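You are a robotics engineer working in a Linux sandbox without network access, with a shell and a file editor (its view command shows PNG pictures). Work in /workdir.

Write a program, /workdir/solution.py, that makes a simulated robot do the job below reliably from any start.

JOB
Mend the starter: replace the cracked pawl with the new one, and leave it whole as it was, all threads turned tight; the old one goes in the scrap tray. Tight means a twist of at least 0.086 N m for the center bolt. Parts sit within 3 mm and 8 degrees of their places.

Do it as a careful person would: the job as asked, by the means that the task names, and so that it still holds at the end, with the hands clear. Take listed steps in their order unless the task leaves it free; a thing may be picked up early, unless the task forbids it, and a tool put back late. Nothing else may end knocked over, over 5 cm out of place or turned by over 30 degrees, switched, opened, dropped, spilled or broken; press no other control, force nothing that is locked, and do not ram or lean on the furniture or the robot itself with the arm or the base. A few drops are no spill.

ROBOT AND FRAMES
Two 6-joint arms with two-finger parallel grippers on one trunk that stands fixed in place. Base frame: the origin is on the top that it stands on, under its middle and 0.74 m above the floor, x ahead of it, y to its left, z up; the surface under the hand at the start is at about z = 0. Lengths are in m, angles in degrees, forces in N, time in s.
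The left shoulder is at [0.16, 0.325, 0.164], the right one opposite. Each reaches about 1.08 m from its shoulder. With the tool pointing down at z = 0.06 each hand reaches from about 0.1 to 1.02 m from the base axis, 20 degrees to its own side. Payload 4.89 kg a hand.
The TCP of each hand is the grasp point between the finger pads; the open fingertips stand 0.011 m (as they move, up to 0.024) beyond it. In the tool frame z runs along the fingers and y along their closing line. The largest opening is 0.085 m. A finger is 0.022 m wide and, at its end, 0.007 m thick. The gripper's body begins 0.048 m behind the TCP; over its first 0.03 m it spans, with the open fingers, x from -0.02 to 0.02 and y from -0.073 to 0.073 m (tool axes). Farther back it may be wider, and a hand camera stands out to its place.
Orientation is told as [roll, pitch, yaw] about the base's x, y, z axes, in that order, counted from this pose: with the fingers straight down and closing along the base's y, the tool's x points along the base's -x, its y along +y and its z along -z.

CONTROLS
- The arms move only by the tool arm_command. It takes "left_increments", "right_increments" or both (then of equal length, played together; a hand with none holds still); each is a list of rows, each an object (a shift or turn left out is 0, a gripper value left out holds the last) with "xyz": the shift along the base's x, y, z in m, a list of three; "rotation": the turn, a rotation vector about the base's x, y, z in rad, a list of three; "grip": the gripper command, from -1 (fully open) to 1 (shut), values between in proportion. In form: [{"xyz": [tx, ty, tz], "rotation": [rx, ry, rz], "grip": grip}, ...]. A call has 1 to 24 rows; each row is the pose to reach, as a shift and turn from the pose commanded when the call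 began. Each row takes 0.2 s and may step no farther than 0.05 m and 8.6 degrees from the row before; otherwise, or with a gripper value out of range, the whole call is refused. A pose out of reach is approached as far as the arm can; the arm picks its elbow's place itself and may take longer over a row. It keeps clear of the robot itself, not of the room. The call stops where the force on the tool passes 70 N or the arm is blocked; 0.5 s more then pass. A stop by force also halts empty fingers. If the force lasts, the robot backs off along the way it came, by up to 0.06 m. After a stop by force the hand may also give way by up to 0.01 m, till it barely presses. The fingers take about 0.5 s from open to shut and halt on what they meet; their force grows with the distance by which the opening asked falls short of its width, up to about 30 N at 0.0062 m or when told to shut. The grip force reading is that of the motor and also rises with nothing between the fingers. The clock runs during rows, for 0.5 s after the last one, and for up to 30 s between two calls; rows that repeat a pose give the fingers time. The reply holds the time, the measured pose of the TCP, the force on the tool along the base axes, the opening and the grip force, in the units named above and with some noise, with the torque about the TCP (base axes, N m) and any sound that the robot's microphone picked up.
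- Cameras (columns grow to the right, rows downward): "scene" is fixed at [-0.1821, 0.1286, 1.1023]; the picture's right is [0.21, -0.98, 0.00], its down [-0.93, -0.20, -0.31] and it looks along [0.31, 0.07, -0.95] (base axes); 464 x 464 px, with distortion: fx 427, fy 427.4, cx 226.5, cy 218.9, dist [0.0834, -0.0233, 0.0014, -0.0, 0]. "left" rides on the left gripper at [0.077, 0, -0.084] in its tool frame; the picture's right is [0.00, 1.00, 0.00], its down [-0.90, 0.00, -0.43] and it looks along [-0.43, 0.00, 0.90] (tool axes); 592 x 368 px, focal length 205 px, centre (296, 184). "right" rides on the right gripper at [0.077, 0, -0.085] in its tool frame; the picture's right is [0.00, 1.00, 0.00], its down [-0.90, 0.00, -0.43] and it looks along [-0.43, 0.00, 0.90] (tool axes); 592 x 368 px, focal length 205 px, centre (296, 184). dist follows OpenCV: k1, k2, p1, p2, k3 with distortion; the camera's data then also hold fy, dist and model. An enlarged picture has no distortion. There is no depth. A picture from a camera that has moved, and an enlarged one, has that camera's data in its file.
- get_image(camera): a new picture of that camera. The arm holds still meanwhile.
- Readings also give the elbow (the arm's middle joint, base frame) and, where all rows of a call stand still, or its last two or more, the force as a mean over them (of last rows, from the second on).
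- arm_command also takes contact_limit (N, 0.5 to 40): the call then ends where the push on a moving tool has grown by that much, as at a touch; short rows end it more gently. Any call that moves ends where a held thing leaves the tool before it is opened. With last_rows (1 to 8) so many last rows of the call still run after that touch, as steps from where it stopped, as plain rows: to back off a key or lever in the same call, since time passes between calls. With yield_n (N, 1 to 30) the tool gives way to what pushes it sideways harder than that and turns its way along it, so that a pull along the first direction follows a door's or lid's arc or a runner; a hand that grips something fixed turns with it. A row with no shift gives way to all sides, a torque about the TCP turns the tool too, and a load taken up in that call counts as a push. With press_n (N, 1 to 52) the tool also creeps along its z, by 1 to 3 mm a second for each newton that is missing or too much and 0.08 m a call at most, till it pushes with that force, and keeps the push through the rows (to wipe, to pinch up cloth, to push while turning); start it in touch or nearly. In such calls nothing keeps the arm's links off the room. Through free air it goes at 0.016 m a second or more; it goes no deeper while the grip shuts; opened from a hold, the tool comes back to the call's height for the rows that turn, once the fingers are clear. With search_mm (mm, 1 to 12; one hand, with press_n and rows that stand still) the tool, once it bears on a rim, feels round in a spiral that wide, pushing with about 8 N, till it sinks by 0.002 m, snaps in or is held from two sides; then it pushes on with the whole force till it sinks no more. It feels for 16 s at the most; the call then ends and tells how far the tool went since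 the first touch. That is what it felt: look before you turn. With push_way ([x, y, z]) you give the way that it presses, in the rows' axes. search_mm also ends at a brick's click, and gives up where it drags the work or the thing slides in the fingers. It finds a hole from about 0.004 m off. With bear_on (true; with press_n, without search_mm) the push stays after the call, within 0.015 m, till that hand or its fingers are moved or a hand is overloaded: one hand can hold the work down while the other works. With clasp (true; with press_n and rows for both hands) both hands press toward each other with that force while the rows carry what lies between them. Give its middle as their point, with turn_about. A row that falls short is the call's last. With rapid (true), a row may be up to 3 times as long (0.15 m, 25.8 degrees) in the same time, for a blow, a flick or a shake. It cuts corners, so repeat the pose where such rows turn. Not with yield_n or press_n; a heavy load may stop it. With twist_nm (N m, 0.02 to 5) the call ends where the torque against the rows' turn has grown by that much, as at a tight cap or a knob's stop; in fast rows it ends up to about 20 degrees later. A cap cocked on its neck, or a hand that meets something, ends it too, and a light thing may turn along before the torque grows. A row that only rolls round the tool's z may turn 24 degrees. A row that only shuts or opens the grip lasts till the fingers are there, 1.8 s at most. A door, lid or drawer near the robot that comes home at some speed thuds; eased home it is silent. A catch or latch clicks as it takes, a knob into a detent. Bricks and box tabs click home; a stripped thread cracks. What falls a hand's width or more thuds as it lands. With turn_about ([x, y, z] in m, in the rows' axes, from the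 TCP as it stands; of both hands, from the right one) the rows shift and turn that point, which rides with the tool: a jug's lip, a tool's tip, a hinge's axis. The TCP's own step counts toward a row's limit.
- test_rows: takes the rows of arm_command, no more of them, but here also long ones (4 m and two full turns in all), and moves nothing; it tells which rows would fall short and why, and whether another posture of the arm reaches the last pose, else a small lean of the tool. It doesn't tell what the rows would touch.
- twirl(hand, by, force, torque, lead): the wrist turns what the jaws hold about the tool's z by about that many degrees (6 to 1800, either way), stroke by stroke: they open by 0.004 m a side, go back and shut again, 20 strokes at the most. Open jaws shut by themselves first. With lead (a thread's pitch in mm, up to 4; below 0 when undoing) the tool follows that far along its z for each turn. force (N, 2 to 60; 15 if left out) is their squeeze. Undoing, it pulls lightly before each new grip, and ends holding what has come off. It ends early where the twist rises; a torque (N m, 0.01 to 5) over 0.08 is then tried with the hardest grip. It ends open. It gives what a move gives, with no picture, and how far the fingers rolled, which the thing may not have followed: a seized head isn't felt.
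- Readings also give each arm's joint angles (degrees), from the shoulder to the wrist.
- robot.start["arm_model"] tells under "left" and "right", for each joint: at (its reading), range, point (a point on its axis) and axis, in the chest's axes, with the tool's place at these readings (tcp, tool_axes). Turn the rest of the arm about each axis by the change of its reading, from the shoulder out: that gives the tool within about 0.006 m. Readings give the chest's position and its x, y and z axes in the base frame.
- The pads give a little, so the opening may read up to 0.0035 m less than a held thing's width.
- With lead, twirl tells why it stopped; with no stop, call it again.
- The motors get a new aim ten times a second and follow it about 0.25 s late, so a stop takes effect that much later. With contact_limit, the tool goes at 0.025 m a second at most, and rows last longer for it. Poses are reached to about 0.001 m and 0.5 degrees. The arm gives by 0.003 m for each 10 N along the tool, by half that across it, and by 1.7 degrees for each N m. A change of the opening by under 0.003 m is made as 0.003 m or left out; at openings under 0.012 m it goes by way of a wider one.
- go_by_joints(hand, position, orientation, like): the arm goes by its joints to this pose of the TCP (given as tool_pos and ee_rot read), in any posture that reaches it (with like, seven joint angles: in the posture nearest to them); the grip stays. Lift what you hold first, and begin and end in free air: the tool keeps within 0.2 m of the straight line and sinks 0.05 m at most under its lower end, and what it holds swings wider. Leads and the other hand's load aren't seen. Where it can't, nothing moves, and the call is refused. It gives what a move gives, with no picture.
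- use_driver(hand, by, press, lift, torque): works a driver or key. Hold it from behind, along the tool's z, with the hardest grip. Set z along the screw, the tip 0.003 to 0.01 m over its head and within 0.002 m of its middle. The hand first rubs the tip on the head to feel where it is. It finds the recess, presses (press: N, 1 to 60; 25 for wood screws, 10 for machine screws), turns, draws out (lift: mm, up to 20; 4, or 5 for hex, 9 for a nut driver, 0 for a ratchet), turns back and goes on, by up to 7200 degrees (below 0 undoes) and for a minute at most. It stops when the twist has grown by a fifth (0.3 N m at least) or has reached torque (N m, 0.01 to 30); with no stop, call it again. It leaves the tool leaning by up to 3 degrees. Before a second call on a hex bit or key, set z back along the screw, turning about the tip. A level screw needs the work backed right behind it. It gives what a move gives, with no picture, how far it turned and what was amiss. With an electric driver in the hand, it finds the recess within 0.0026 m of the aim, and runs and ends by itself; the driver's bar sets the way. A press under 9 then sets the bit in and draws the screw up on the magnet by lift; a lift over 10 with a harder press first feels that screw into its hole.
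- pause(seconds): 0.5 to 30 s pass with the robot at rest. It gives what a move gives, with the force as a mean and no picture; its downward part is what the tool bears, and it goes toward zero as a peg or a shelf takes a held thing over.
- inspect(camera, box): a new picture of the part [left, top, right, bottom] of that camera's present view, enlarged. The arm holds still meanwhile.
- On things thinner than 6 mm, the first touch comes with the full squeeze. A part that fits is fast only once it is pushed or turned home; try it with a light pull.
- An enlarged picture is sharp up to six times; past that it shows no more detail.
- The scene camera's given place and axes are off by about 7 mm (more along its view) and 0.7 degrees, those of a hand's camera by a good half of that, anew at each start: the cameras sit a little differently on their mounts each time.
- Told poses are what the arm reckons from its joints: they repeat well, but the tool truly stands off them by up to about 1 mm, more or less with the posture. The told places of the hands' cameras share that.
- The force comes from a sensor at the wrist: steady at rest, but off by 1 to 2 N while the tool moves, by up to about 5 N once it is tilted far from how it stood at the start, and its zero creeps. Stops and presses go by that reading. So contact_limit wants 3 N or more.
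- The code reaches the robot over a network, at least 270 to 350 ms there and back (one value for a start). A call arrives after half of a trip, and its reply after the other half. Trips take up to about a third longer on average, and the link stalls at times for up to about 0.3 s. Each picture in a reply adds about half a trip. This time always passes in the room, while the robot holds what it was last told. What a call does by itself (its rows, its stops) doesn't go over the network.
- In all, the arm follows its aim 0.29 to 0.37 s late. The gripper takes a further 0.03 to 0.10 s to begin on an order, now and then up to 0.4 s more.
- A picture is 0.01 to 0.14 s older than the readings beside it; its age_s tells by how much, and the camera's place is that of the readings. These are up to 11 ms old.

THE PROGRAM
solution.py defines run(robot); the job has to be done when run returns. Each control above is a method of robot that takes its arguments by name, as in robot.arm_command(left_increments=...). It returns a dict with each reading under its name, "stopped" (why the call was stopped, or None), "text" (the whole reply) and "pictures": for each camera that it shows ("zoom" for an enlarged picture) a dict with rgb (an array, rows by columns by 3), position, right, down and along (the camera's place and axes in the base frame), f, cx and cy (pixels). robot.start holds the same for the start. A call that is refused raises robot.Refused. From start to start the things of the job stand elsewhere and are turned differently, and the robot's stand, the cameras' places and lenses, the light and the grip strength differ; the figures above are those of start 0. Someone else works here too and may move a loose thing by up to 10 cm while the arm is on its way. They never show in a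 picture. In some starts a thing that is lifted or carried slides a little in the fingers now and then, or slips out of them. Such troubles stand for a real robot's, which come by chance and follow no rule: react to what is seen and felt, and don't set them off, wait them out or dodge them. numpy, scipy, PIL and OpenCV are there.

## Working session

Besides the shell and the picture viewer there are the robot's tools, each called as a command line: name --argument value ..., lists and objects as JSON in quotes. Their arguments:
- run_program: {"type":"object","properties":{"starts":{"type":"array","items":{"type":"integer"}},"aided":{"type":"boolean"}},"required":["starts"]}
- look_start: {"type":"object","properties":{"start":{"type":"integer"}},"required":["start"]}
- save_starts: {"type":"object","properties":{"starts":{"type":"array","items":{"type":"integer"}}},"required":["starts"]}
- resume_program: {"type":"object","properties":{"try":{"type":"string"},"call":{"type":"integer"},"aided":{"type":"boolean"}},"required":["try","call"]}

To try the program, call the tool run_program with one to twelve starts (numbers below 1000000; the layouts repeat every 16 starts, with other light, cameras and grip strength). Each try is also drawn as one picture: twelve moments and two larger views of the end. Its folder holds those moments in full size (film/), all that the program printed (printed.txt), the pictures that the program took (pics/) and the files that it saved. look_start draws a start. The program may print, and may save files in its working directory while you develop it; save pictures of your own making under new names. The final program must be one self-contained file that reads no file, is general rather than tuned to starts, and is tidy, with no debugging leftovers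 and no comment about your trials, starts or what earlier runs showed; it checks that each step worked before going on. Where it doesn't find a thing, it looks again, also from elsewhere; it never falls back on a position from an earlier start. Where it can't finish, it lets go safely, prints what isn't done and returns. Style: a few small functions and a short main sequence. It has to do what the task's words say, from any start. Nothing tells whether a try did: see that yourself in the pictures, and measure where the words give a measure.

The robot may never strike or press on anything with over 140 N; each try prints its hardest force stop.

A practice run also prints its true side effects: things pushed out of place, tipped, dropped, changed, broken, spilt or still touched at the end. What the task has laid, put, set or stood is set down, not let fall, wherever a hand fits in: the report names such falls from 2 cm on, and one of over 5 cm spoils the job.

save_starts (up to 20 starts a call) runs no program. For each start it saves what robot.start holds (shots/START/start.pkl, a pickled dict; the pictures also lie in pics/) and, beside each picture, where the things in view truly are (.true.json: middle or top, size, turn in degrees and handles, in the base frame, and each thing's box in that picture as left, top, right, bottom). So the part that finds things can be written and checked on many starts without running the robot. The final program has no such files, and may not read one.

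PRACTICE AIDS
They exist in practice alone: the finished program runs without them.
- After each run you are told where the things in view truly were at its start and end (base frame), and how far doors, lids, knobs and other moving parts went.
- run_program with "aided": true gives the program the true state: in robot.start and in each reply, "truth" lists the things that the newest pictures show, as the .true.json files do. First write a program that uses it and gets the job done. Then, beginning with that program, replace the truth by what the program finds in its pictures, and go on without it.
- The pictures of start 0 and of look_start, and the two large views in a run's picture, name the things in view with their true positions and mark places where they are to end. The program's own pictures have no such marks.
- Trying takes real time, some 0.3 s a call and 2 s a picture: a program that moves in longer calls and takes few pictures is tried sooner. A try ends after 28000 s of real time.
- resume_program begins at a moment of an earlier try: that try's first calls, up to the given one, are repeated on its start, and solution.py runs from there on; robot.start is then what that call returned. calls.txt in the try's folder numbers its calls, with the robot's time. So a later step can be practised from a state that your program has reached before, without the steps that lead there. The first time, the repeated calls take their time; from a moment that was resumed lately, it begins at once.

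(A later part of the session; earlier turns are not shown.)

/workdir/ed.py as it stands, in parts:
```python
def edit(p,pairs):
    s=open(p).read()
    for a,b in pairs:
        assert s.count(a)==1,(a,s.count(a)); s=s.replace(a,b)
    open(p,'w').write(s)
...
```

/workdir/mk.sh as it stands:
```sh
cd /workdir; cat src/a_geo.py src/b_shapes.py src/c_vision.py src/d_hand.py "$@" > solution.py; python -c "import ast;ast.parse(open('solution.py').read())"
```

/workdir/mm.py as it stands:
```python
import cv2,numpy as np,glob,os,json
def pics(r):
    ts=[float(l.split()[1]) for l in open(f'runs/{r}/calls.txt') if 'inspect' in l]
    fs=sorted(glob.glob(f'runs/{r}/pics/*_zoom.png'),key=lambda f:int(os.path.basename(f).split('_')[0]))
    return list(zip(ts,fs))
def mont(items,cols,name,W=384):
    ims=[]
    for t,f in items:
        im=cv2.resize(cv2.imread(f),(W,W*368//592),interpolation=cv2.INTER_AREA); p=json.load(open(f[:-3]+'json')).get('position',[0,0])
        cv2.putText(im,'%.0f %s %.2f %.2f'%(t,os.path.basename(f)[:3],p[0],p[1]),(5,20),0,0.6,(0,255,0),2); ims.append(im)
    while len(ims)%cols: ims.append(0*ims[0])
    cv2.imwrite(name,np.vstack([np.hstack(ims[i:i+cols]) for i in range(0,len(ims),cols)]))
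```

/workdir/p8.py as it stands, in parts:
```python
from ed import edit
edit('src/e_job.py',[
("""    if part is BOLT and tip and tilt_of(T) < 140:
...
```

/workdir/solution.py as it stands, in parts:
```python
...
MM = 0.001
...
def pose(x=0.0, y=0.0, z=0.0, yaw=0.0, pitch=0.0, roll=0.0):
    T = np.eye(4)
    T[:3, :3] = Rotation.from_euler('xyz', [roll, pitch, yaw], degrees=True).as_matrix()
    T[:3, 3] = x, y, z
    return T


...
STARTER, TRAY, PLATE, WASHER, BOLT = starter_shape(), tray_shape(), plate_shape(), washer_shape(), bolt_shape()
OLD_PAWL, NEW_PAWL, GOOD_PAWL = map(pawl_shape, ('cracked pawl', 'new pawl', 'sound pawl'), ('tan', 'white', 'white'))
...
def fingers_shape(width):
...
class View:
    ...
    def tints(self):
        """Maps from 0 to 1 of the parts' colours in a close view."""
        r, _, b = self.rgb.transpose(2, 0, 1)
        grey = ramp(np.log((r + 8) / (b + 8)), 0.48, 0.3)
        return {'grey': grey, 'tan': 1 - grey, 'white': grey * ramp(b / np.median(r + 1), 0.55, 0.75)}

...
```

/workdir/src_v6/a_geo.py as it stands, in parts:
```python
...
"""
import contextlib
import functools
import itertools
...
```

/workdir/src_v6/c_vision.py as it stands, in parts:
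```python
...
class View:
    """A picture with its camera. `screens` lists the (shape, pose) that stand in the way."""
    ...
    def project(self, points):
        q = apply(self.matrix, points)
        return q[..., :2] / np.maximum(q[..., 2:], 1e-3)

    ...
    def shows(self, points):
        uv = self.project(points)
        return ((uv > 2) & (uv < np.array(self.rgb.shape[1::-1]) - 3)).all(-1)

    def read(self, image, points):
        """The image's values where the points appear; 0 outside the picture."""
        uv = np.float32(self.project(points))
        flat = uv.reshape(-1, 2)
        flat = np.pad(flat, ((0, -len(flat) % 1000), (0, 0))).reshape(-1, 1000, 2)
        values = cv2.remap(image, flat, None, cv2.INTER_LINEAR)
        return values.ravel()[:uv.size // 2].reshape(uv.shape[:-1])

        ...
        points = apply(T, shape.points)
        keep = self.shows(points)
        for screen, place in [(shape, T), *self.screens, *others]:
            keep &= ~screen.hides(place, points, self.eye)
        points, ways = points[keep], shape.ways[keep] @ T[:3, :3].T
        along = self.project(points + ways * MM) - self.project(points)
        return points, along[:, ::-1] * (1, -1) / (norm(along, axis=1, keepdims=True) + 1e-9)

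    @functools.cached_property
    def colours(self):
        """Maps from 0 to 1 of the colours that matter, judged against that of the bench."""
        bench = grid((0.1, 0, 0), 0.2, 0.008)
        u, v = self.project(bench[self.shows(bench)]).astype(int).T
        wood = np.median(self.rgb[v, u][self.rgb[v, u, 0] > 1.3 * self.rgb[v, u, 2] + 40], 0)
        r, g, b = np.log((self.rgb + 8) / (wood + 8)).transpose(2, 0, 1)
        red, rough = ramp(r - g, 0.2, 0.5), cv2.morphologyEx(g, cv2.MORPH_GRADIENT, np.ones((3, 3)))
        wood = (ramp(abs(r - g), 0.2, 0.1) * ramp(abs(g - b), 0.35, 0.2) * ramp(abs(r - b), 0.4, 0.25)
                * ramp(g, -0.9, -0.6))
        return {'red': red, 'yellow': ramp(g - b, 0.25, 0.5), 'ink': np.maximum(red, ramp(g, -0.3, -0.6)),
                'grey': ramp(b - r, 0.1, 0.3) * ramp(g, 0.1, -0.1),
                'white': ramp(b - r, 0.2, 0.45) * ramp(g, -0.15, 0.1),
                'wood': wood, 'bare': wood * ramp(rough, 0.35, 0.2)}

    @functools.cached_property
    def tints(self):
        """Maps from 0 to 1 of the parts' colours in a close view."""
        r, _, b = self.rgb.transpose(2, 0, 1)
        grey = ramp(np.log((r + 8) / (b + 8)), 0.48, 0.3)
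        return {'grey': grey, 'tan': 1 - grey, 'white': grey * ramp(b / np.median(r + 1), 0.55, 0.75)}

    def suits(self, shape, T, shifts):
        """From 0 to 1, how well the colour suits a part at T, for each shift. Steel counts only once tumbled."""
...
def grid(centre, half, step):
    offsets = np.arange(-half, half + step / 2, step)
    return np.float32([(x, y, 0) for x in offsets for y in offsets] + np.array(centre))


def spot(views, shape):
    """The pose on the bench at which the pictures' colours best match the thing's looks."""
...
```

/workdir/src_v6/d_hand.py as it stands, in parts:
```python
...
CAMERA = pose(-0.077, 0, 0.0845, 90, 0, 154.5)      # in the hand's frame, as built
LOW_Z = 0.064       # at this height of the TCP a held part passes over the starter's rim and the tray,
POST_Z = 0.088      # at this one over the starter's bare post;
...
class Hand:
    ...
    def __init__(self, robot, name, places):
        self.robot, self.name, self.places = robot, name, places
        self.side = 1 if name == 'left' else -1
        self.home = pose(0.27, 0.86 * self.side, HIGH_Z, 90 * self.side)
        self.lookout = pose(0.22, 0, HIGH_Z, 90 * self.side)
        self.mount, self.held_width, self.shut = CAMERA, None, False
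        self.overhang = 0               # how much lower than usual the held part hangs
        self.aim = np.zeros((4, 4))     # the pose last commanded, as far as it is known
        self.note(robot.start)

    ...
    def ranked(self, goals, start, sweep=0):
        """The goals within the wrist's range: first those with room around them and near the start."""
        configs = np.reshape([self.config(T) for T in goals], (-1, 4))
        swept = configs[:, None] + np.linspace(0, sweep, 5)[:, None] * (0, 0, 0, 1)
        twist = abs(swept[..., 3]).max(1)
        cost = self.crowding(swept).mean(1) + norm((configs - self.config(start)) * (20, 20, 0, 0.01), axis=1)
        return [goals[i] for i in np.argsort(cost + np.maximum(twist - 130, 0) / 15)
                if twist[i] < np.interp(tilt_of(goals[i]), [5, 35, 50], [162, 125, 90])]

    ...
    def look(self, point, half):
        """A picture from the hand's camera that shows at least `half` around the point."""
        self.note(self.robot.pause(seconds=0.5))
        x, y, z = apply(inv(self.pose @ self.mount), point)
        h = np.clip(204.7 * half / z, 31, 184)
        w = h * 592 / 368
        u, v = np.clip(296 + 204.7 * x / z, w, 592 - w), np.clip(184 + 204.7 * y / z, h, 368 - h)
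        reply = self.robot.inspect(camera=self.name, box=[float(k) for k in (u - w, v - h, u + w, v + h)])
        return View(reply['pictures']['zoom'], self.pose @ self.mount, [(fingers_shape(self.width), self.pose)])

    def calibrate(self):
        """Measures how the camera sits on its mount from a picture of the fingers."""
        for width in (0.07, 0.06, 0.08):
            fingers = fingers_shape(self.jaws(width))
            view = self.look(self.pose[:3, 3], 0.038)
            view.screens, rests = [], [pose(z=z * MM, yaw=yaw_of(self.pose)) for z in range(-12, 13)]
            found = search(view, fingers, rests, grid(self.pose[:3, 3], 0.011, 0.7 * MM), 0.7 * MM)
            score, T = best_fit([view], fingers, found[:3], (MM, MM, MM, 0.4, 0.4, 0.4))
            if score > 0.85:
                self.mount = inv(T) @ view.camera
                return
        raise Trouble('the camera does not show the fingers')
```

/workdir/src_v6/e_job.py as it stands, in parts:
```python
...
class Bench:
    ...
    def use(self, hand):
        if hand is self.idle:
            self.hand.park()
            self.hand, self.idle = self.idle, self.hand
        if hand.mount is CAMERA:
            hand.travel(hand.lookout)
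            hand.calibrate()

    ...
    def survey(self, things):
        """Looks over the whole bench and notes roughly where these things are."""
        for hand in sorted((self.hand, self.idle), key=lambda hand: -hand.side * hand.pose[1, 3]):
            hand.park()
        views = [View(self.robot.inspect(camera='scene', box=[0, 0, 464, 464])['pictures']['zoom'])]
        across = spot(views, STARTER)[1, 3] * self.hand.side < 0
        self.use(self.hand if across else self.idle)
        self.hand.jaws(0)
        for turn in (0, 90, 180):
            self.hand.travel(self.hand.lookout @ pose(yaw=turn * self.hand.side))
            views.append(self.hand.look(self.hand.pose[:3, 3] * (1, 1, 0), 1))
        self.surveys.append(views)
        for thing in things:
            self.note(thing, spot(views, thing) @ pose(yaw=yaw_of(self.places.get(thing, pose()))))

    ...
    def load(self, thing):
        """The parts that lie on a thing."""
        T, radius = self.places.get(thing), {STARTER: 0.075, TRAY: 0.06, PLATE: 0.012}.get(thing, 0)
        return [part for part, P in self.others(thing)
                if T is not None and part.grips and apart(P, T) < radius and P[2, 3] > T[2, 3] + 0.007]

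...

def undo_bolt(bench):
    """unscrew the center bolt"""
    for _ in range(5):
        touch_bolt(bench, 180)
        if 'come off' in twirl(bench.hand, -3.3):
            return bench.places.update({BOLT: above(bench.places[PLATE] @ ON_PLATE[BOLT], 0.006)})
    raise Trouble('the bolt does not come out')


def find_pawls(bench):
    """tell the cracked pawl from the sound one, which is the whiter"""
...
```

View /workdir/m.png

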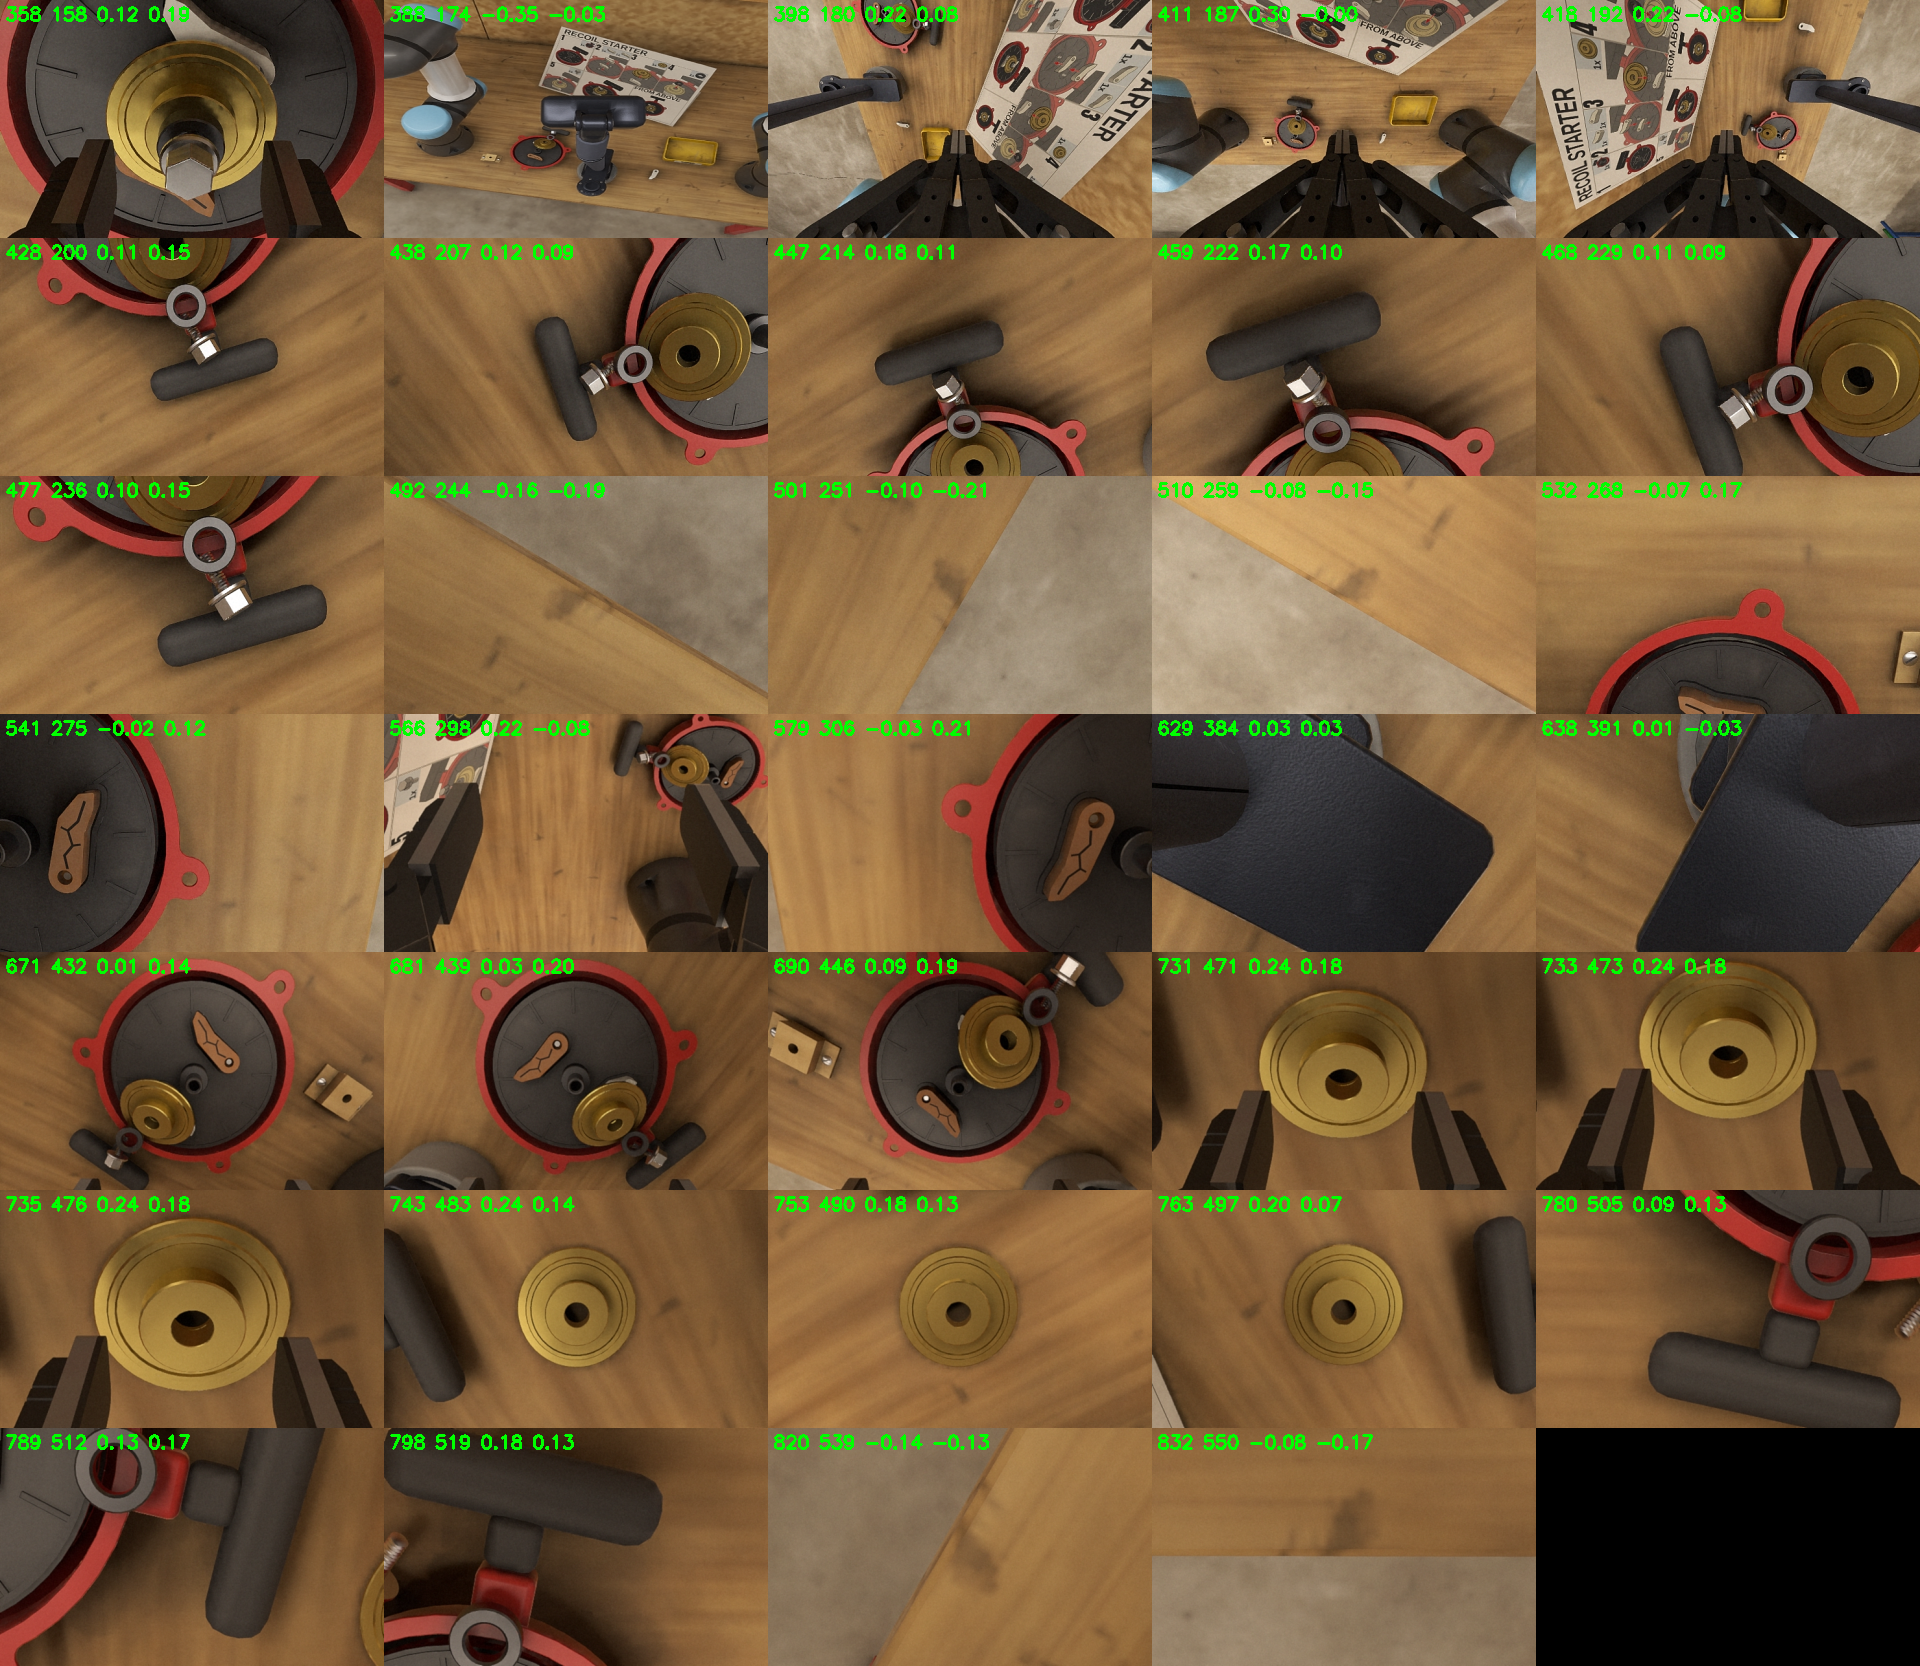

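View /workdir/m2.png

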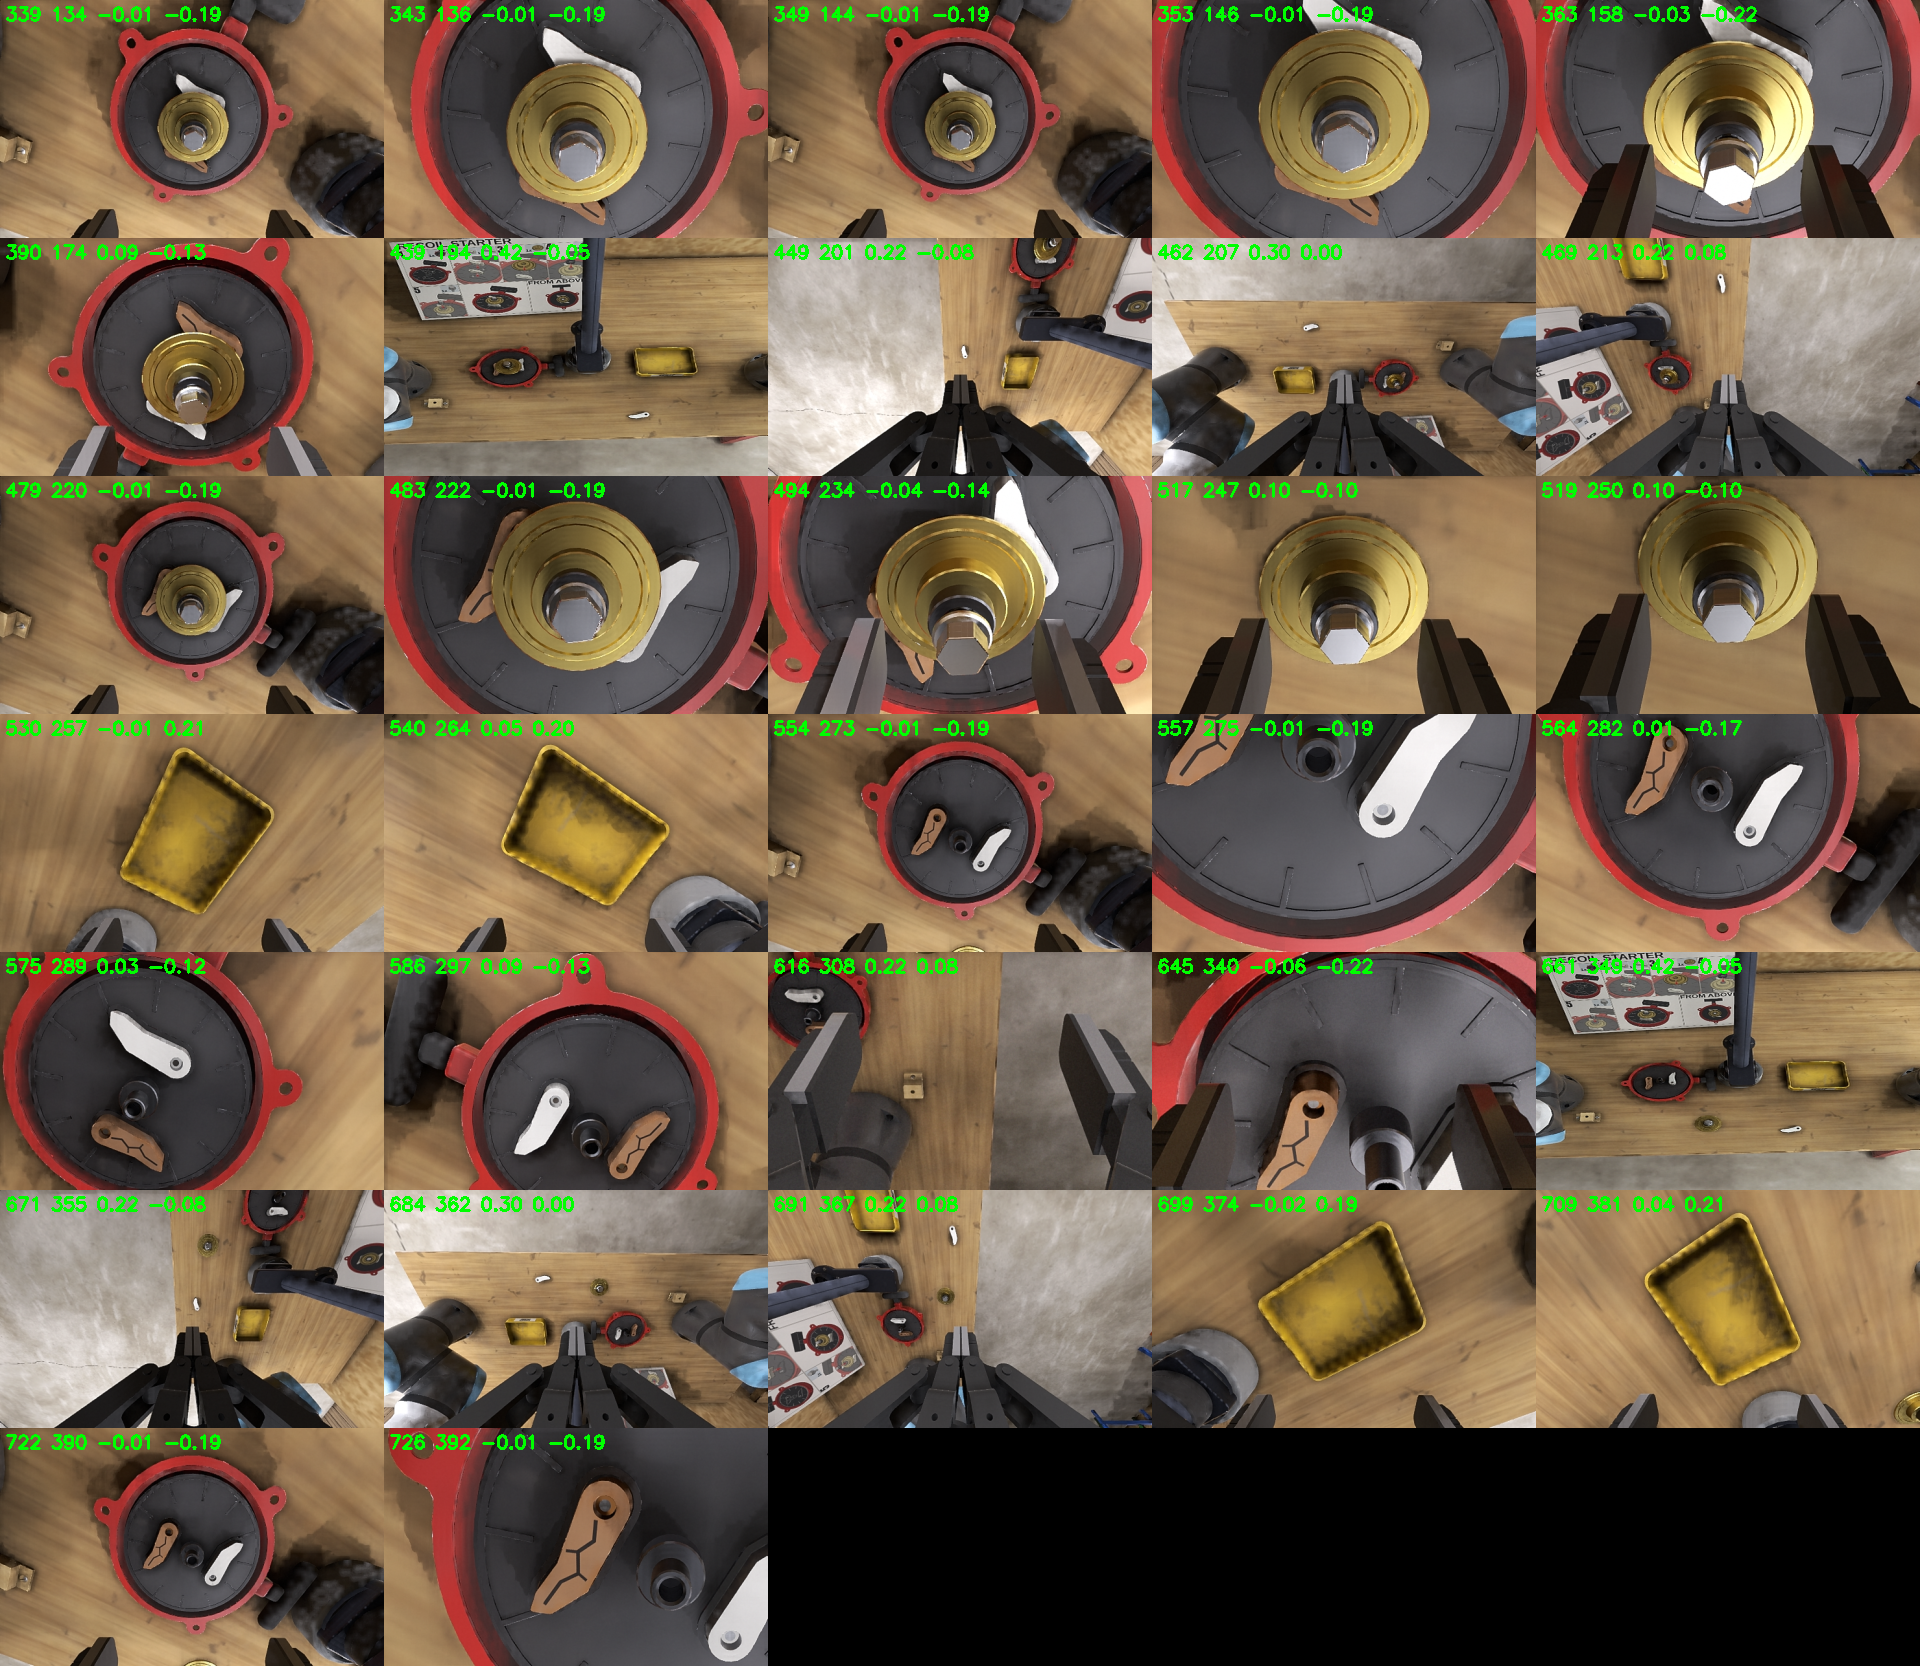

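```bash
cd /workdir; cat > t33.py <<'E'
from mm import *
import pickle
d=pickle.load(open(glob.glob('shots/*/start.pkl')[0],'rb')); print(d['pictures']['scene']['rgb'].shape)
out=[]
for r in sorted(glob.glob('runs/03[3-9]_start*')):
    p=pics(r[5:])
    j=json.load(open(p[0][1][:-3]+'json')); im=cv2.imread(p[0][1])
    w=[]
    for t,f in p[2:5]:
        a=np.float32(cv2.imread(f)).reshape(-1,3); s=a[a[:,2]>1.3*a[:,0]+40]; m=np.median(s,0); w.append((np.log((m[2]+8)/(m[0]+8)),m[2],len(s)/len(a)))
    out.append((r[5:],j['along'][2],im.shape[0],*np.round(np.mean(w,0),2)))
print(sorted(set((o[1]) for o in out))[-8:], set(o[2] for o in out))
out.sort(key=lambda o:o[3]); print(out[:4]); print(out[len(out)//2]); print(out[-6:])
for r,name in (('039_start81','615'),('039_start81','602'),('039_start81','594')):
    a=np.float32(cv2.imread(f'runs/{r}/pics/{name}_zoom.png')); w=np.log((a[...,2]+8)/(a[...,0]+8)); print(name,'median',np.median(w),'row',np.round(w[215 if name=='615' else 186,180:420:20],2), np.median(a[...,2]),a[215,180:420:40,0])
E
python t33.py; grep -h travel runs/03[0-46-8]*/log.txt | awk '{gsub(/[\[\],]/,""); s=($4=="left")?1:-1; if ($6*s<-30 && $5<-10) print $4, int($5/10)*10, int($6/20)*20, int($NF)}' | sort | uniq -c | sort -k3,3n | head -50; python - <<'E'
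from mm import *
import sys
sys.path.insert(0,'.')
a=[x for x in pics('039_start82') if 480<x[0]<680]; b=[x for x in pics('039_start89') if 480<x[0]<720]
mont(a[:15]+b[:15],6,'m.png',320)
E
```

```text
(464, 464, 3)
[-0.5206, -0.5045, -0.4934, -0.3444, -0.3311, -0.2195, -0.1908, -0.1722] {464}
[('036_start17', -0.9481, 464, np.float64(0.54), np.float64(174.67), np.float64(0.22)), ('037_start17', -0.9481, 464, np.float64(0.54), np.float64(178.67), np.float64(0.24)), ('038_start17', -0.9481, 464, np.float64(0.54), np.float64(178.67), np.float64(0.24)), ('039_start90', -0.2195, 464, np.float64(0.55), np.float64(168.33), np.float64(0.29))]
('038_start25', -0.9416, 464, np.float64(0.67), np.float64(172.0), np.float64(0.29))
[('038_start26', -0.5206, 464, np.float64(0.76), np.float64(174.33), np.float64(0.46)), ('039_start88', -0.9487, 464, np.float64(0.76), np.float64(169.33), np.float64(0.37)), ('037_start26', -0.5206, 464, np.float64(0.77), np.float64(174.67), np.float64(0.46)), ('033_start45', -0.6158, 464, np.float64(0.79), np.float64(179.33), np.float64(0.3)), ('034_start45', -0.6158, 464, np.float64(0.79), np.float64(172.67), np.float64(0.3)), ('039_start81', -0.939, 464, np.float64(0.9), np.float64(195.0), np.float64(0.51))]
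615 median 0.89841026 row [0.9  0.4  0.41 0.4  0.39 0.37 0.39 0.39 0.39 0.39 0.78 0.38] 91.0 [ 37. 108. 126. 135. 140.  27.]
602 median 0.92983496 row [0.92 0.91 0.94 0.24 0.81 0.27 0.29 0.35 0.38 0.94 0.94 0.9 ] 175.0 [72. 73. 63. 51. 41. 39.]
594 median 0.93155813 row [0.95 0.35 0.36 0.59 0.37 0.34 0.37 0.37 0.27 0.47 0.46 0.45] 175.0 [63. 67. 53. 67. 58. 47.]
      1 right -190 280 10
      1 right -180 320 1
      1 right -160 280 7
      1 right -130 300 4
      1 right -110 200 17
      1 right -110 280 12
      2 right -110 300 8
      1 left -100 -360 0
      1 right -90 300 8
      1 left -80 -200 10
      1 left -80 -340 0
      1 right -80 280 10
      2 right -80 260 12
      1 right -70 260 12
      1 right -70 280 10
      1 left -60 -320 2
      1 right -60 220 9
      1 right -60 320 1
      2 right -60 300 3
      3 right -60 300 5
      1 right -50 180 4
      1 left -40 -220 6
      1 left -40 -300 3
      1 right -40 240 8
      2 left -40 -180 3
      2 right -40 180 4
      2 right -40 260 7
      1 left -30 -260 5
      1 right -30 260 5
      1 left -20 -180 1
      1 left -20 -300 1
      1 right -20 220 3
      1 right -20 300 2
      2 right -20 260 3
     10 left -20 -300 2
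      1 left -10 -180 0
      1 left -10 -200 0
```

View /workdir/m.png

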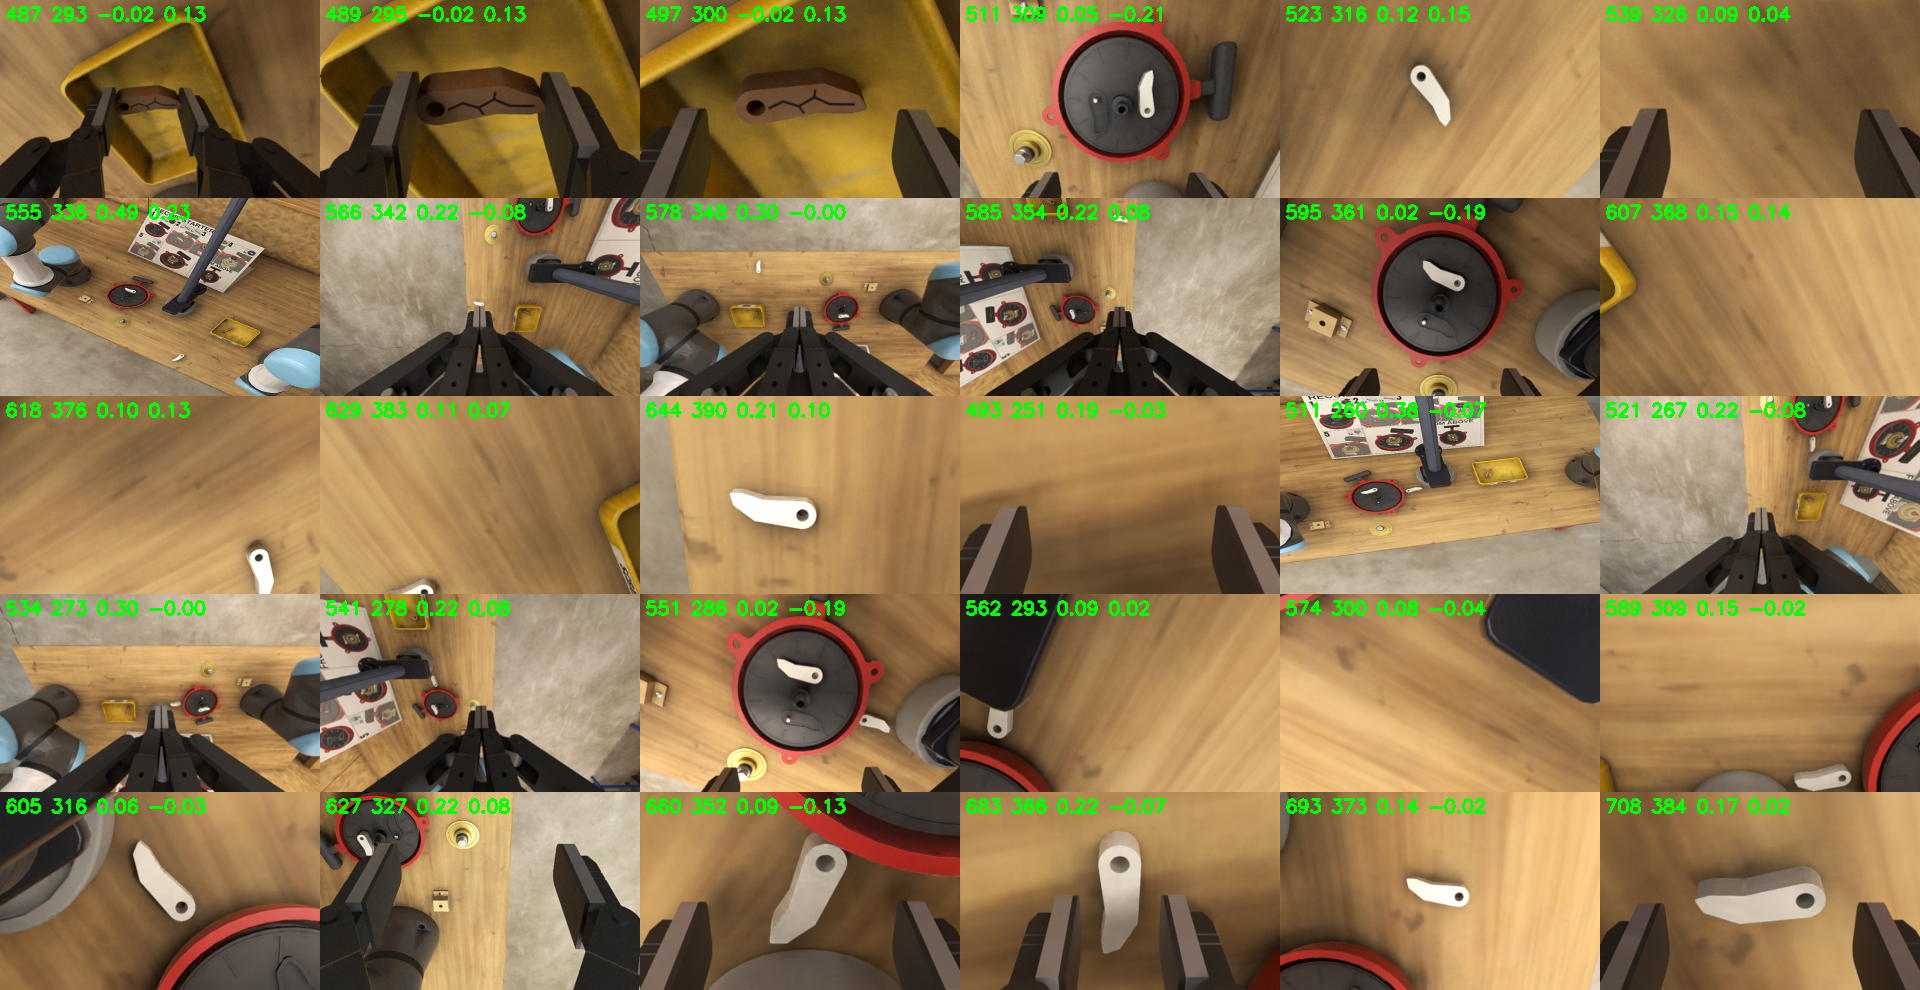

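```bash
cd /workdir; cat > p9.py <<'E'
from ed import edit
edit('src/a_geo.py',[("import contextlib\n","import collections\nimport contextlib\n")])
edit('src/c_vision.py',[
('''    @functools.cached_property
    def colours(self):
        """Maps from 0 to 1 of the colours that matter, judged against that of the bench."""
        bench = grid((0.1, 0, 0), 0.2, 0.008)
        u, v = self.project(bench[self.shows(bench)]).astype(int).T
        wood = np.median(self.rgb[v, u][self.rgb[v, u, 0] > 1.3 * self.rgb[v, u, 2] + 40], 0)
        r, g, b = np.log((self.rgb + 8) / (wood + 8)).transpose(2, 0, 1)
''','''    @functools.cached_property
    def wood(self):
        """The colour of the bench, or None if too little of it shows."""
        bench = grid((0.1, 0, 0), 0.2, 0.008)
        u, v = self.project(bench[self.shows(bench)]).astype(int).T
        warmth = self.rgb[v, u] @ (1, 0, -1.3)
        wooden = warmth > np.clip(0.65 * np.percentile(np.r_[warmth, 0], 80), 15, 40)
        return np.median(self.rgb[v, u][wooden], 0) if wooden.sum() > 60 else None

    @functools.cached_property
    def colours(self):
        """Maps from 0 to 1 of the colours that matter, judged against that of the bench."""
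        if self.wood is None:
            return collections.defaultdict(lambda: 0 * self.rgb[..., 0])
        r, g, b = np.log((self.rgb + 8) / (self.wood + 8)).transpose(2, 0, 1)
'''),
])
edit('src/d_hand.py',[
("""        self.overhang = 0 ""","""        self.balance = (1, 1, 1)        # gains that undo the camera's colour cast
        self.overhang = 0 """),
("""        return View(reply['pictures']['zoom'], self.pose @ self.mount, [(fingers_shape(self.width), self.pose)])
""","""        picture = dict(reply['pictures']['zoom'], rgb=reply['pictures']['zoom']['rgb'] * np.float32(self.balance))
        return View(picture, self.pose @ self.mount, [(fingers_shape(self.width), self.pose)])
"""),
('''"""Measures how the camera sits on its mount from a picture of the fingers."""''',
 '''"""Measures how the camera sits on its mount, and its colour cast, from a picture of fingers and bench."""'''),
("""                self.mount = inv(T) @ view.camera
""","""                self.mount = inv(T) @ view.camera
                if view.wood is not None:
                    self.balance = (1, 1, np.clip(view.wood[0] / view.wood[2] / WOOD_WARMTH, 0.92, 1.35))
"""),
("""LOW_Z = 0.064 ""","""WOOD_WARMTH = 2.05  # the bench's red over its blue in plain light
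LOW_Z = 0.064 """),
('''        """The goals within the wrist's range: first those with room around them and near the start."""''',
 '''        """The goals within the wrist's range and not behind the pole: first those with room and near the start."""'''),
("""        return [goals[i] for i in np.argsort(cost + np.maximum(twist - 130, 0) / 15)
                if twist[i] <""","""        behind = (configs[:, 0] < -0.04) & (configs[:, 1] * self.side < -0.05)
        return [goals[i] for i in np.argsort(cost + np.maximum(twist - 130, 0) / 15)
                if not behind[i] and twist[i] <"""),
])
edit('src/e_job.py',[
("""        across = spot(views, STARTER)[1, 3] * self.hand.side < 0
        self.use(self.hand if across else self.idle)
""","""        starter = self.places[STARTER] if STARTER in self.places else spot(views, STARTER)
        self.use(self.hand if starter[1, 3] * self.hand.side < 0 else self.idle)
"""),
("""            undo_bolt(bench)
        raise
""","""            undo_bolt(bench)
            if OLD_PAWL in bench.load(STARTER):         # a binding bolt may have spun the starter
                find_pawls(bench)
        raise
"""),
])
E
python p9.py; sh mk.sh src/e_job.py; awk 'length>120' solution.py
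cat > t34.py <<'E'
import sys,json,numpy as np,multiprocessing as mp
from mm import *
def load(p):
    g={'__name__':'x'}; exec(open(p).read(),g); return g
N,O=load('solution.py'),load('solution_039.py')
def V(g,f,bal=1):
    j=json.load(open(f[:-3]+'json')); j['rgb']=cv2.imread(f)[...,::-1]*np.float32([1,1,bal]); return g['View'](j)
def job(r):
    cv2.setNumThreads(1)
    p=[f for t,f in pics(r)]
    c=V(N,p[1]); w=c.wood; ratio=None if w is None else w[0]/w[2]
    bal=1 if w is None else np.clip(ratio/2.05,.92,1.35)
    vn=[V(N,p[0])]+[V(N,f,bal) for f in p[2:5]]; vo=[V(O,f) for f in [p[0]]+p[2:5]]
    s=r+' cal %.2f survey %.2f scene %s'%(ratio or 0,np.mean([v.wood[0]/v.wood[2] for v in vn[1:]]),vn[0].wood is not None)
    for k in ('STARTER','TRAY','NEW_PAWL','LEAFLET'):
        a,b=N['spot'](vn,N[k]),O['spot'](vo,O[k]); d=1000*N['apart'](a,b)
        s+=' %.0f'%d if d<15 else ' %s %s/%s'%(k,a[:2,3].round(3),b[:2,3].round(3))
    return s
if __name__=='__main__':
    rs={r.split('start')[1]:r[5:] for r in sorted(glob.glob('runs/03[3-9]_start*'))}
    with mp.Pool(os.cpu_count()) as P:
        for s in P.imap(job,list(rs.values())): print(s,flush=True)
E
nproc; time OMP_NUM_THREADS=1 OPENBLAS_NUM_THREADS=1 timeout 280 python -W ignore t34.py
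```

```text
2
033_start0 cal 1.96 survey 1.86 scene True 0 0 0 0
033_start13 cal 2.26 survey 2.01 scene True 0 0 0 0
038_start19 cal 2.28 survey 2.00 scene True 0 0 0 0
038_start23 cal 2.16 survey 1.98 scene True 0 0 0 0
033_start4 cal 2.18 survey 1.98 scene True 0 0 0 0
033_start41 cal 2.04 survey 1.98 scene True 12 4 4 12
034_start44 cal 2.06 survey 1.97 scene True 0 0 0 0
034_start45 cal 2.53 survey 1.90 scene True 0 0 0 0
033_start53 cal 2.35 survey 1.88 scene True 0 0 9 0
034_start55 cal 2.05 survey 1.96 scene True 0 0 0 0
033_start56 cal 2.09 survey 1.98 scene True 0 4 0 0
034_start7 cal 2.05 survey 2.01 scene True 0 0 0 0
034_start2 cal 2.08 survey 1.98 scene True 0 0 0 0
034_start33 cal 2.04 survey 1.93 scene True 0 0 0 0
034_start40 cal 2.10 survey 1.98 scene True 0 0 0 0
034_start42 cal 2.09 survey 1.88 scene True 0 0 0 0
034_start47 cal 2.06 survey 2.03 scene True 0 0 0 0
034_start8 cal 2.13 survey 1.96 scene True 0 0 0 0
035_start64 cal 2.22 survey 1.88 scene True 0 0 0 0
035_start65 cal 2.15 survey 1.98 scene True 0 0 0 0
035_start66 cal 2.05 survey 2.03 scene True 0 0 0 0
035_start67 cal 2.23 survey 2.00 scene True 0 0 0 0
035_start68 cal 2.05 survey 1.93 scene True 0 0 0 0
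035_start69 cal 2.05 survey 2.02 scene True 0 0 0 0
035_start70 cal 2.13 survey 2.06 scene True 4 0 0 0
035_start72 cal 2.05 survey 1.94 scene True 0 0 0 0
035_start74 cal 2.49 survey 1.88 scene True 0 0 0 0
035_start76 cal 1.88 survey 2.06 scene True 0 0 0 0
035_start78 cal 2.22 survey 1.94 scene True 0 0 0 0
035_start79 cal 2.17 survey 1.93 scene True 0 12 0 0
038_start16 cal 2.24 survey 1.87 scene True 0 0 0 0
038_start17 cal 1.78 survey 1.93 scene True 0 0 0 0
038_start18 cal 2.23 survey 1.97 scene True 0 0 0 0
038_start20 cal 2.16 survey 2.02 scene True 0 0 0 0
038_start21 cal 2.14 survey 1.92 scene True 0 0 0 0
038_start22 cal 2.31 survey 1.95 scene True 0 4 0 12
038_start24 cal 1.98 survey 1.98 scene True 0 0 0 0
038_start25 cal 2.12 survey 1.99 scene True 0 0 0 0
038_start26 cal 2.38 survey 1.91 scene True 0 TRAY [ 0.044 -0.152]/[ 0.032 -0.164] 0 0
038_start27 cal 2.04 survey 1.99 scene True 0 0 0 0
039_start80 cal 1.87 survey 2.06 scene False STARTER [0.168 0.168]/[-0.32 -0.22] TRAY [ 0.068 -0.124]/[-0.32  -0.292] NEW_PAWL [0.148 0.   ]/[-0.32  -0.168] LEAFLET [0.4   0.096]/[-0.32 -0.42]
039_start81 cal 2.79 survey 1.97 scene True 0 0 0 0
039_start82 cal 2.34 survey 1.90 scene True 0 0 4 0
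039_start83 cal 2.04 survey 2.01 scene True 0 0 0 0
039_start84 cal 2.12 survey 1.93 scene True 0 0 0 0
039_start85 cal 2.36 survey 1.91 scene True 0 0 0 0
039_start86 cal 2.11 survey 2.01 scene True 0 0 0 0
039_start87 cal 2.40 survey 1.93 scene True 0 0 0 0
039_start88 cal 2.35 survey 1.91 scene True 0 0 0 0
039_start89 cal 2.34 survey 1.96 scene True 0 0 0 0
039_start90 cal 1.87 survey 1.96 scene True 0 0 0 0
039_start91 cal 1.92 survey 1.98 scene True 0 8 0 0
real	3m0.699s
user	5m48.131s
sys	0m5.465s
```

```bash
cd /workdir; sed -i 's/^WOOD_WARMTH = 2.05  #/WOOD_WARMTH = 2.1   #/' src/d_hand.py; sh mk.sh src/e_job.py; awk 'length>120' solution.py; cat > t35.py <<'E'
from t34 import *
import types
g=N; pose=g['pose']; MM=.001
for bal in (1,1.33):
    v=V(N,'runs/039_start81/pics/615_zoom.png',bal); P=g['NEW_PAWL']
    f=g['search'](v,P,P.rests,g['grid']((0,-.098,0),.008,MM),MM); print(bal,g['best_fit']([v],P,f[:3],(MM,MM,.001,2,.3,.3))[0].round(2))
    v=V(N,'runs/039_start81/pics/594_zoom.png',bal); print({k:np.round([m[200,375],m[190,350],m[20,20]],2) for k,m in v.tints.items()})
# look() and calibrate() with a stand-in robot
j=json.load(open('runs/039_start81/pics/019_zoom.json')) if os.path.exists('runs/039_start81/pics/019_zoom.json') else None
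f=pics('039_start81')[1][1]; j=json.load(open(f[:-3]+'json')); j['rgb']=cv2.imread(f)[...,::-1].copy()
for name,s in (('left',1),('right',-1)):
    rep={f'{n}_{k}':v for n in('left','right') for k,v in dict(gripper_width=.07,force=[0,0,0],tool_pos=[.22,0,.33],ee_rot=[0,0,90*s]).items()}|{'stopped':None,'pictures':{'zoom':j}}
    R=types.SimpleNamespace(start=rep,pause=lambda **k:rep,inspect=lambda **k:rep,arm_command=lambda **k:rep)
    h=g['Hand'](R,name,{})
    try: h.calibrate(); print(name,h.balance,h.look(np.zeros(3),1).rgb.dtype, len(h.ranked([pose(-.1,-.2,.1,y) for y in range(0,360,90)],h.pose)),len(h.ranked([],h.pose)))
    except g['Trouble'] as e: print(name,e)
E
python t35.py; cp solution.py solution_040.py; rm -rf src_v7; cp -r src src_v7
```

```text
1 0.51
{'grey': array([0.19, 1.  , 0.  ], dtype=float32), 'tan': array([0.81, 0.  , 1.  ], dtype=float32), 'white': array([0., 1., 0.], dtype=float32)}
1.33 0.97
{'grey': array([1., 1., 0.], dtype=float32), 'tan': array([0., 0., 1.], dtype=float32), 'white': array([0., 1., 0.], dtype=float32)}
left (1, 1, np.float32(1.3296227)) float32 0 0
right (1, 1, np.float32(1.3381555)) float32 3 0
```

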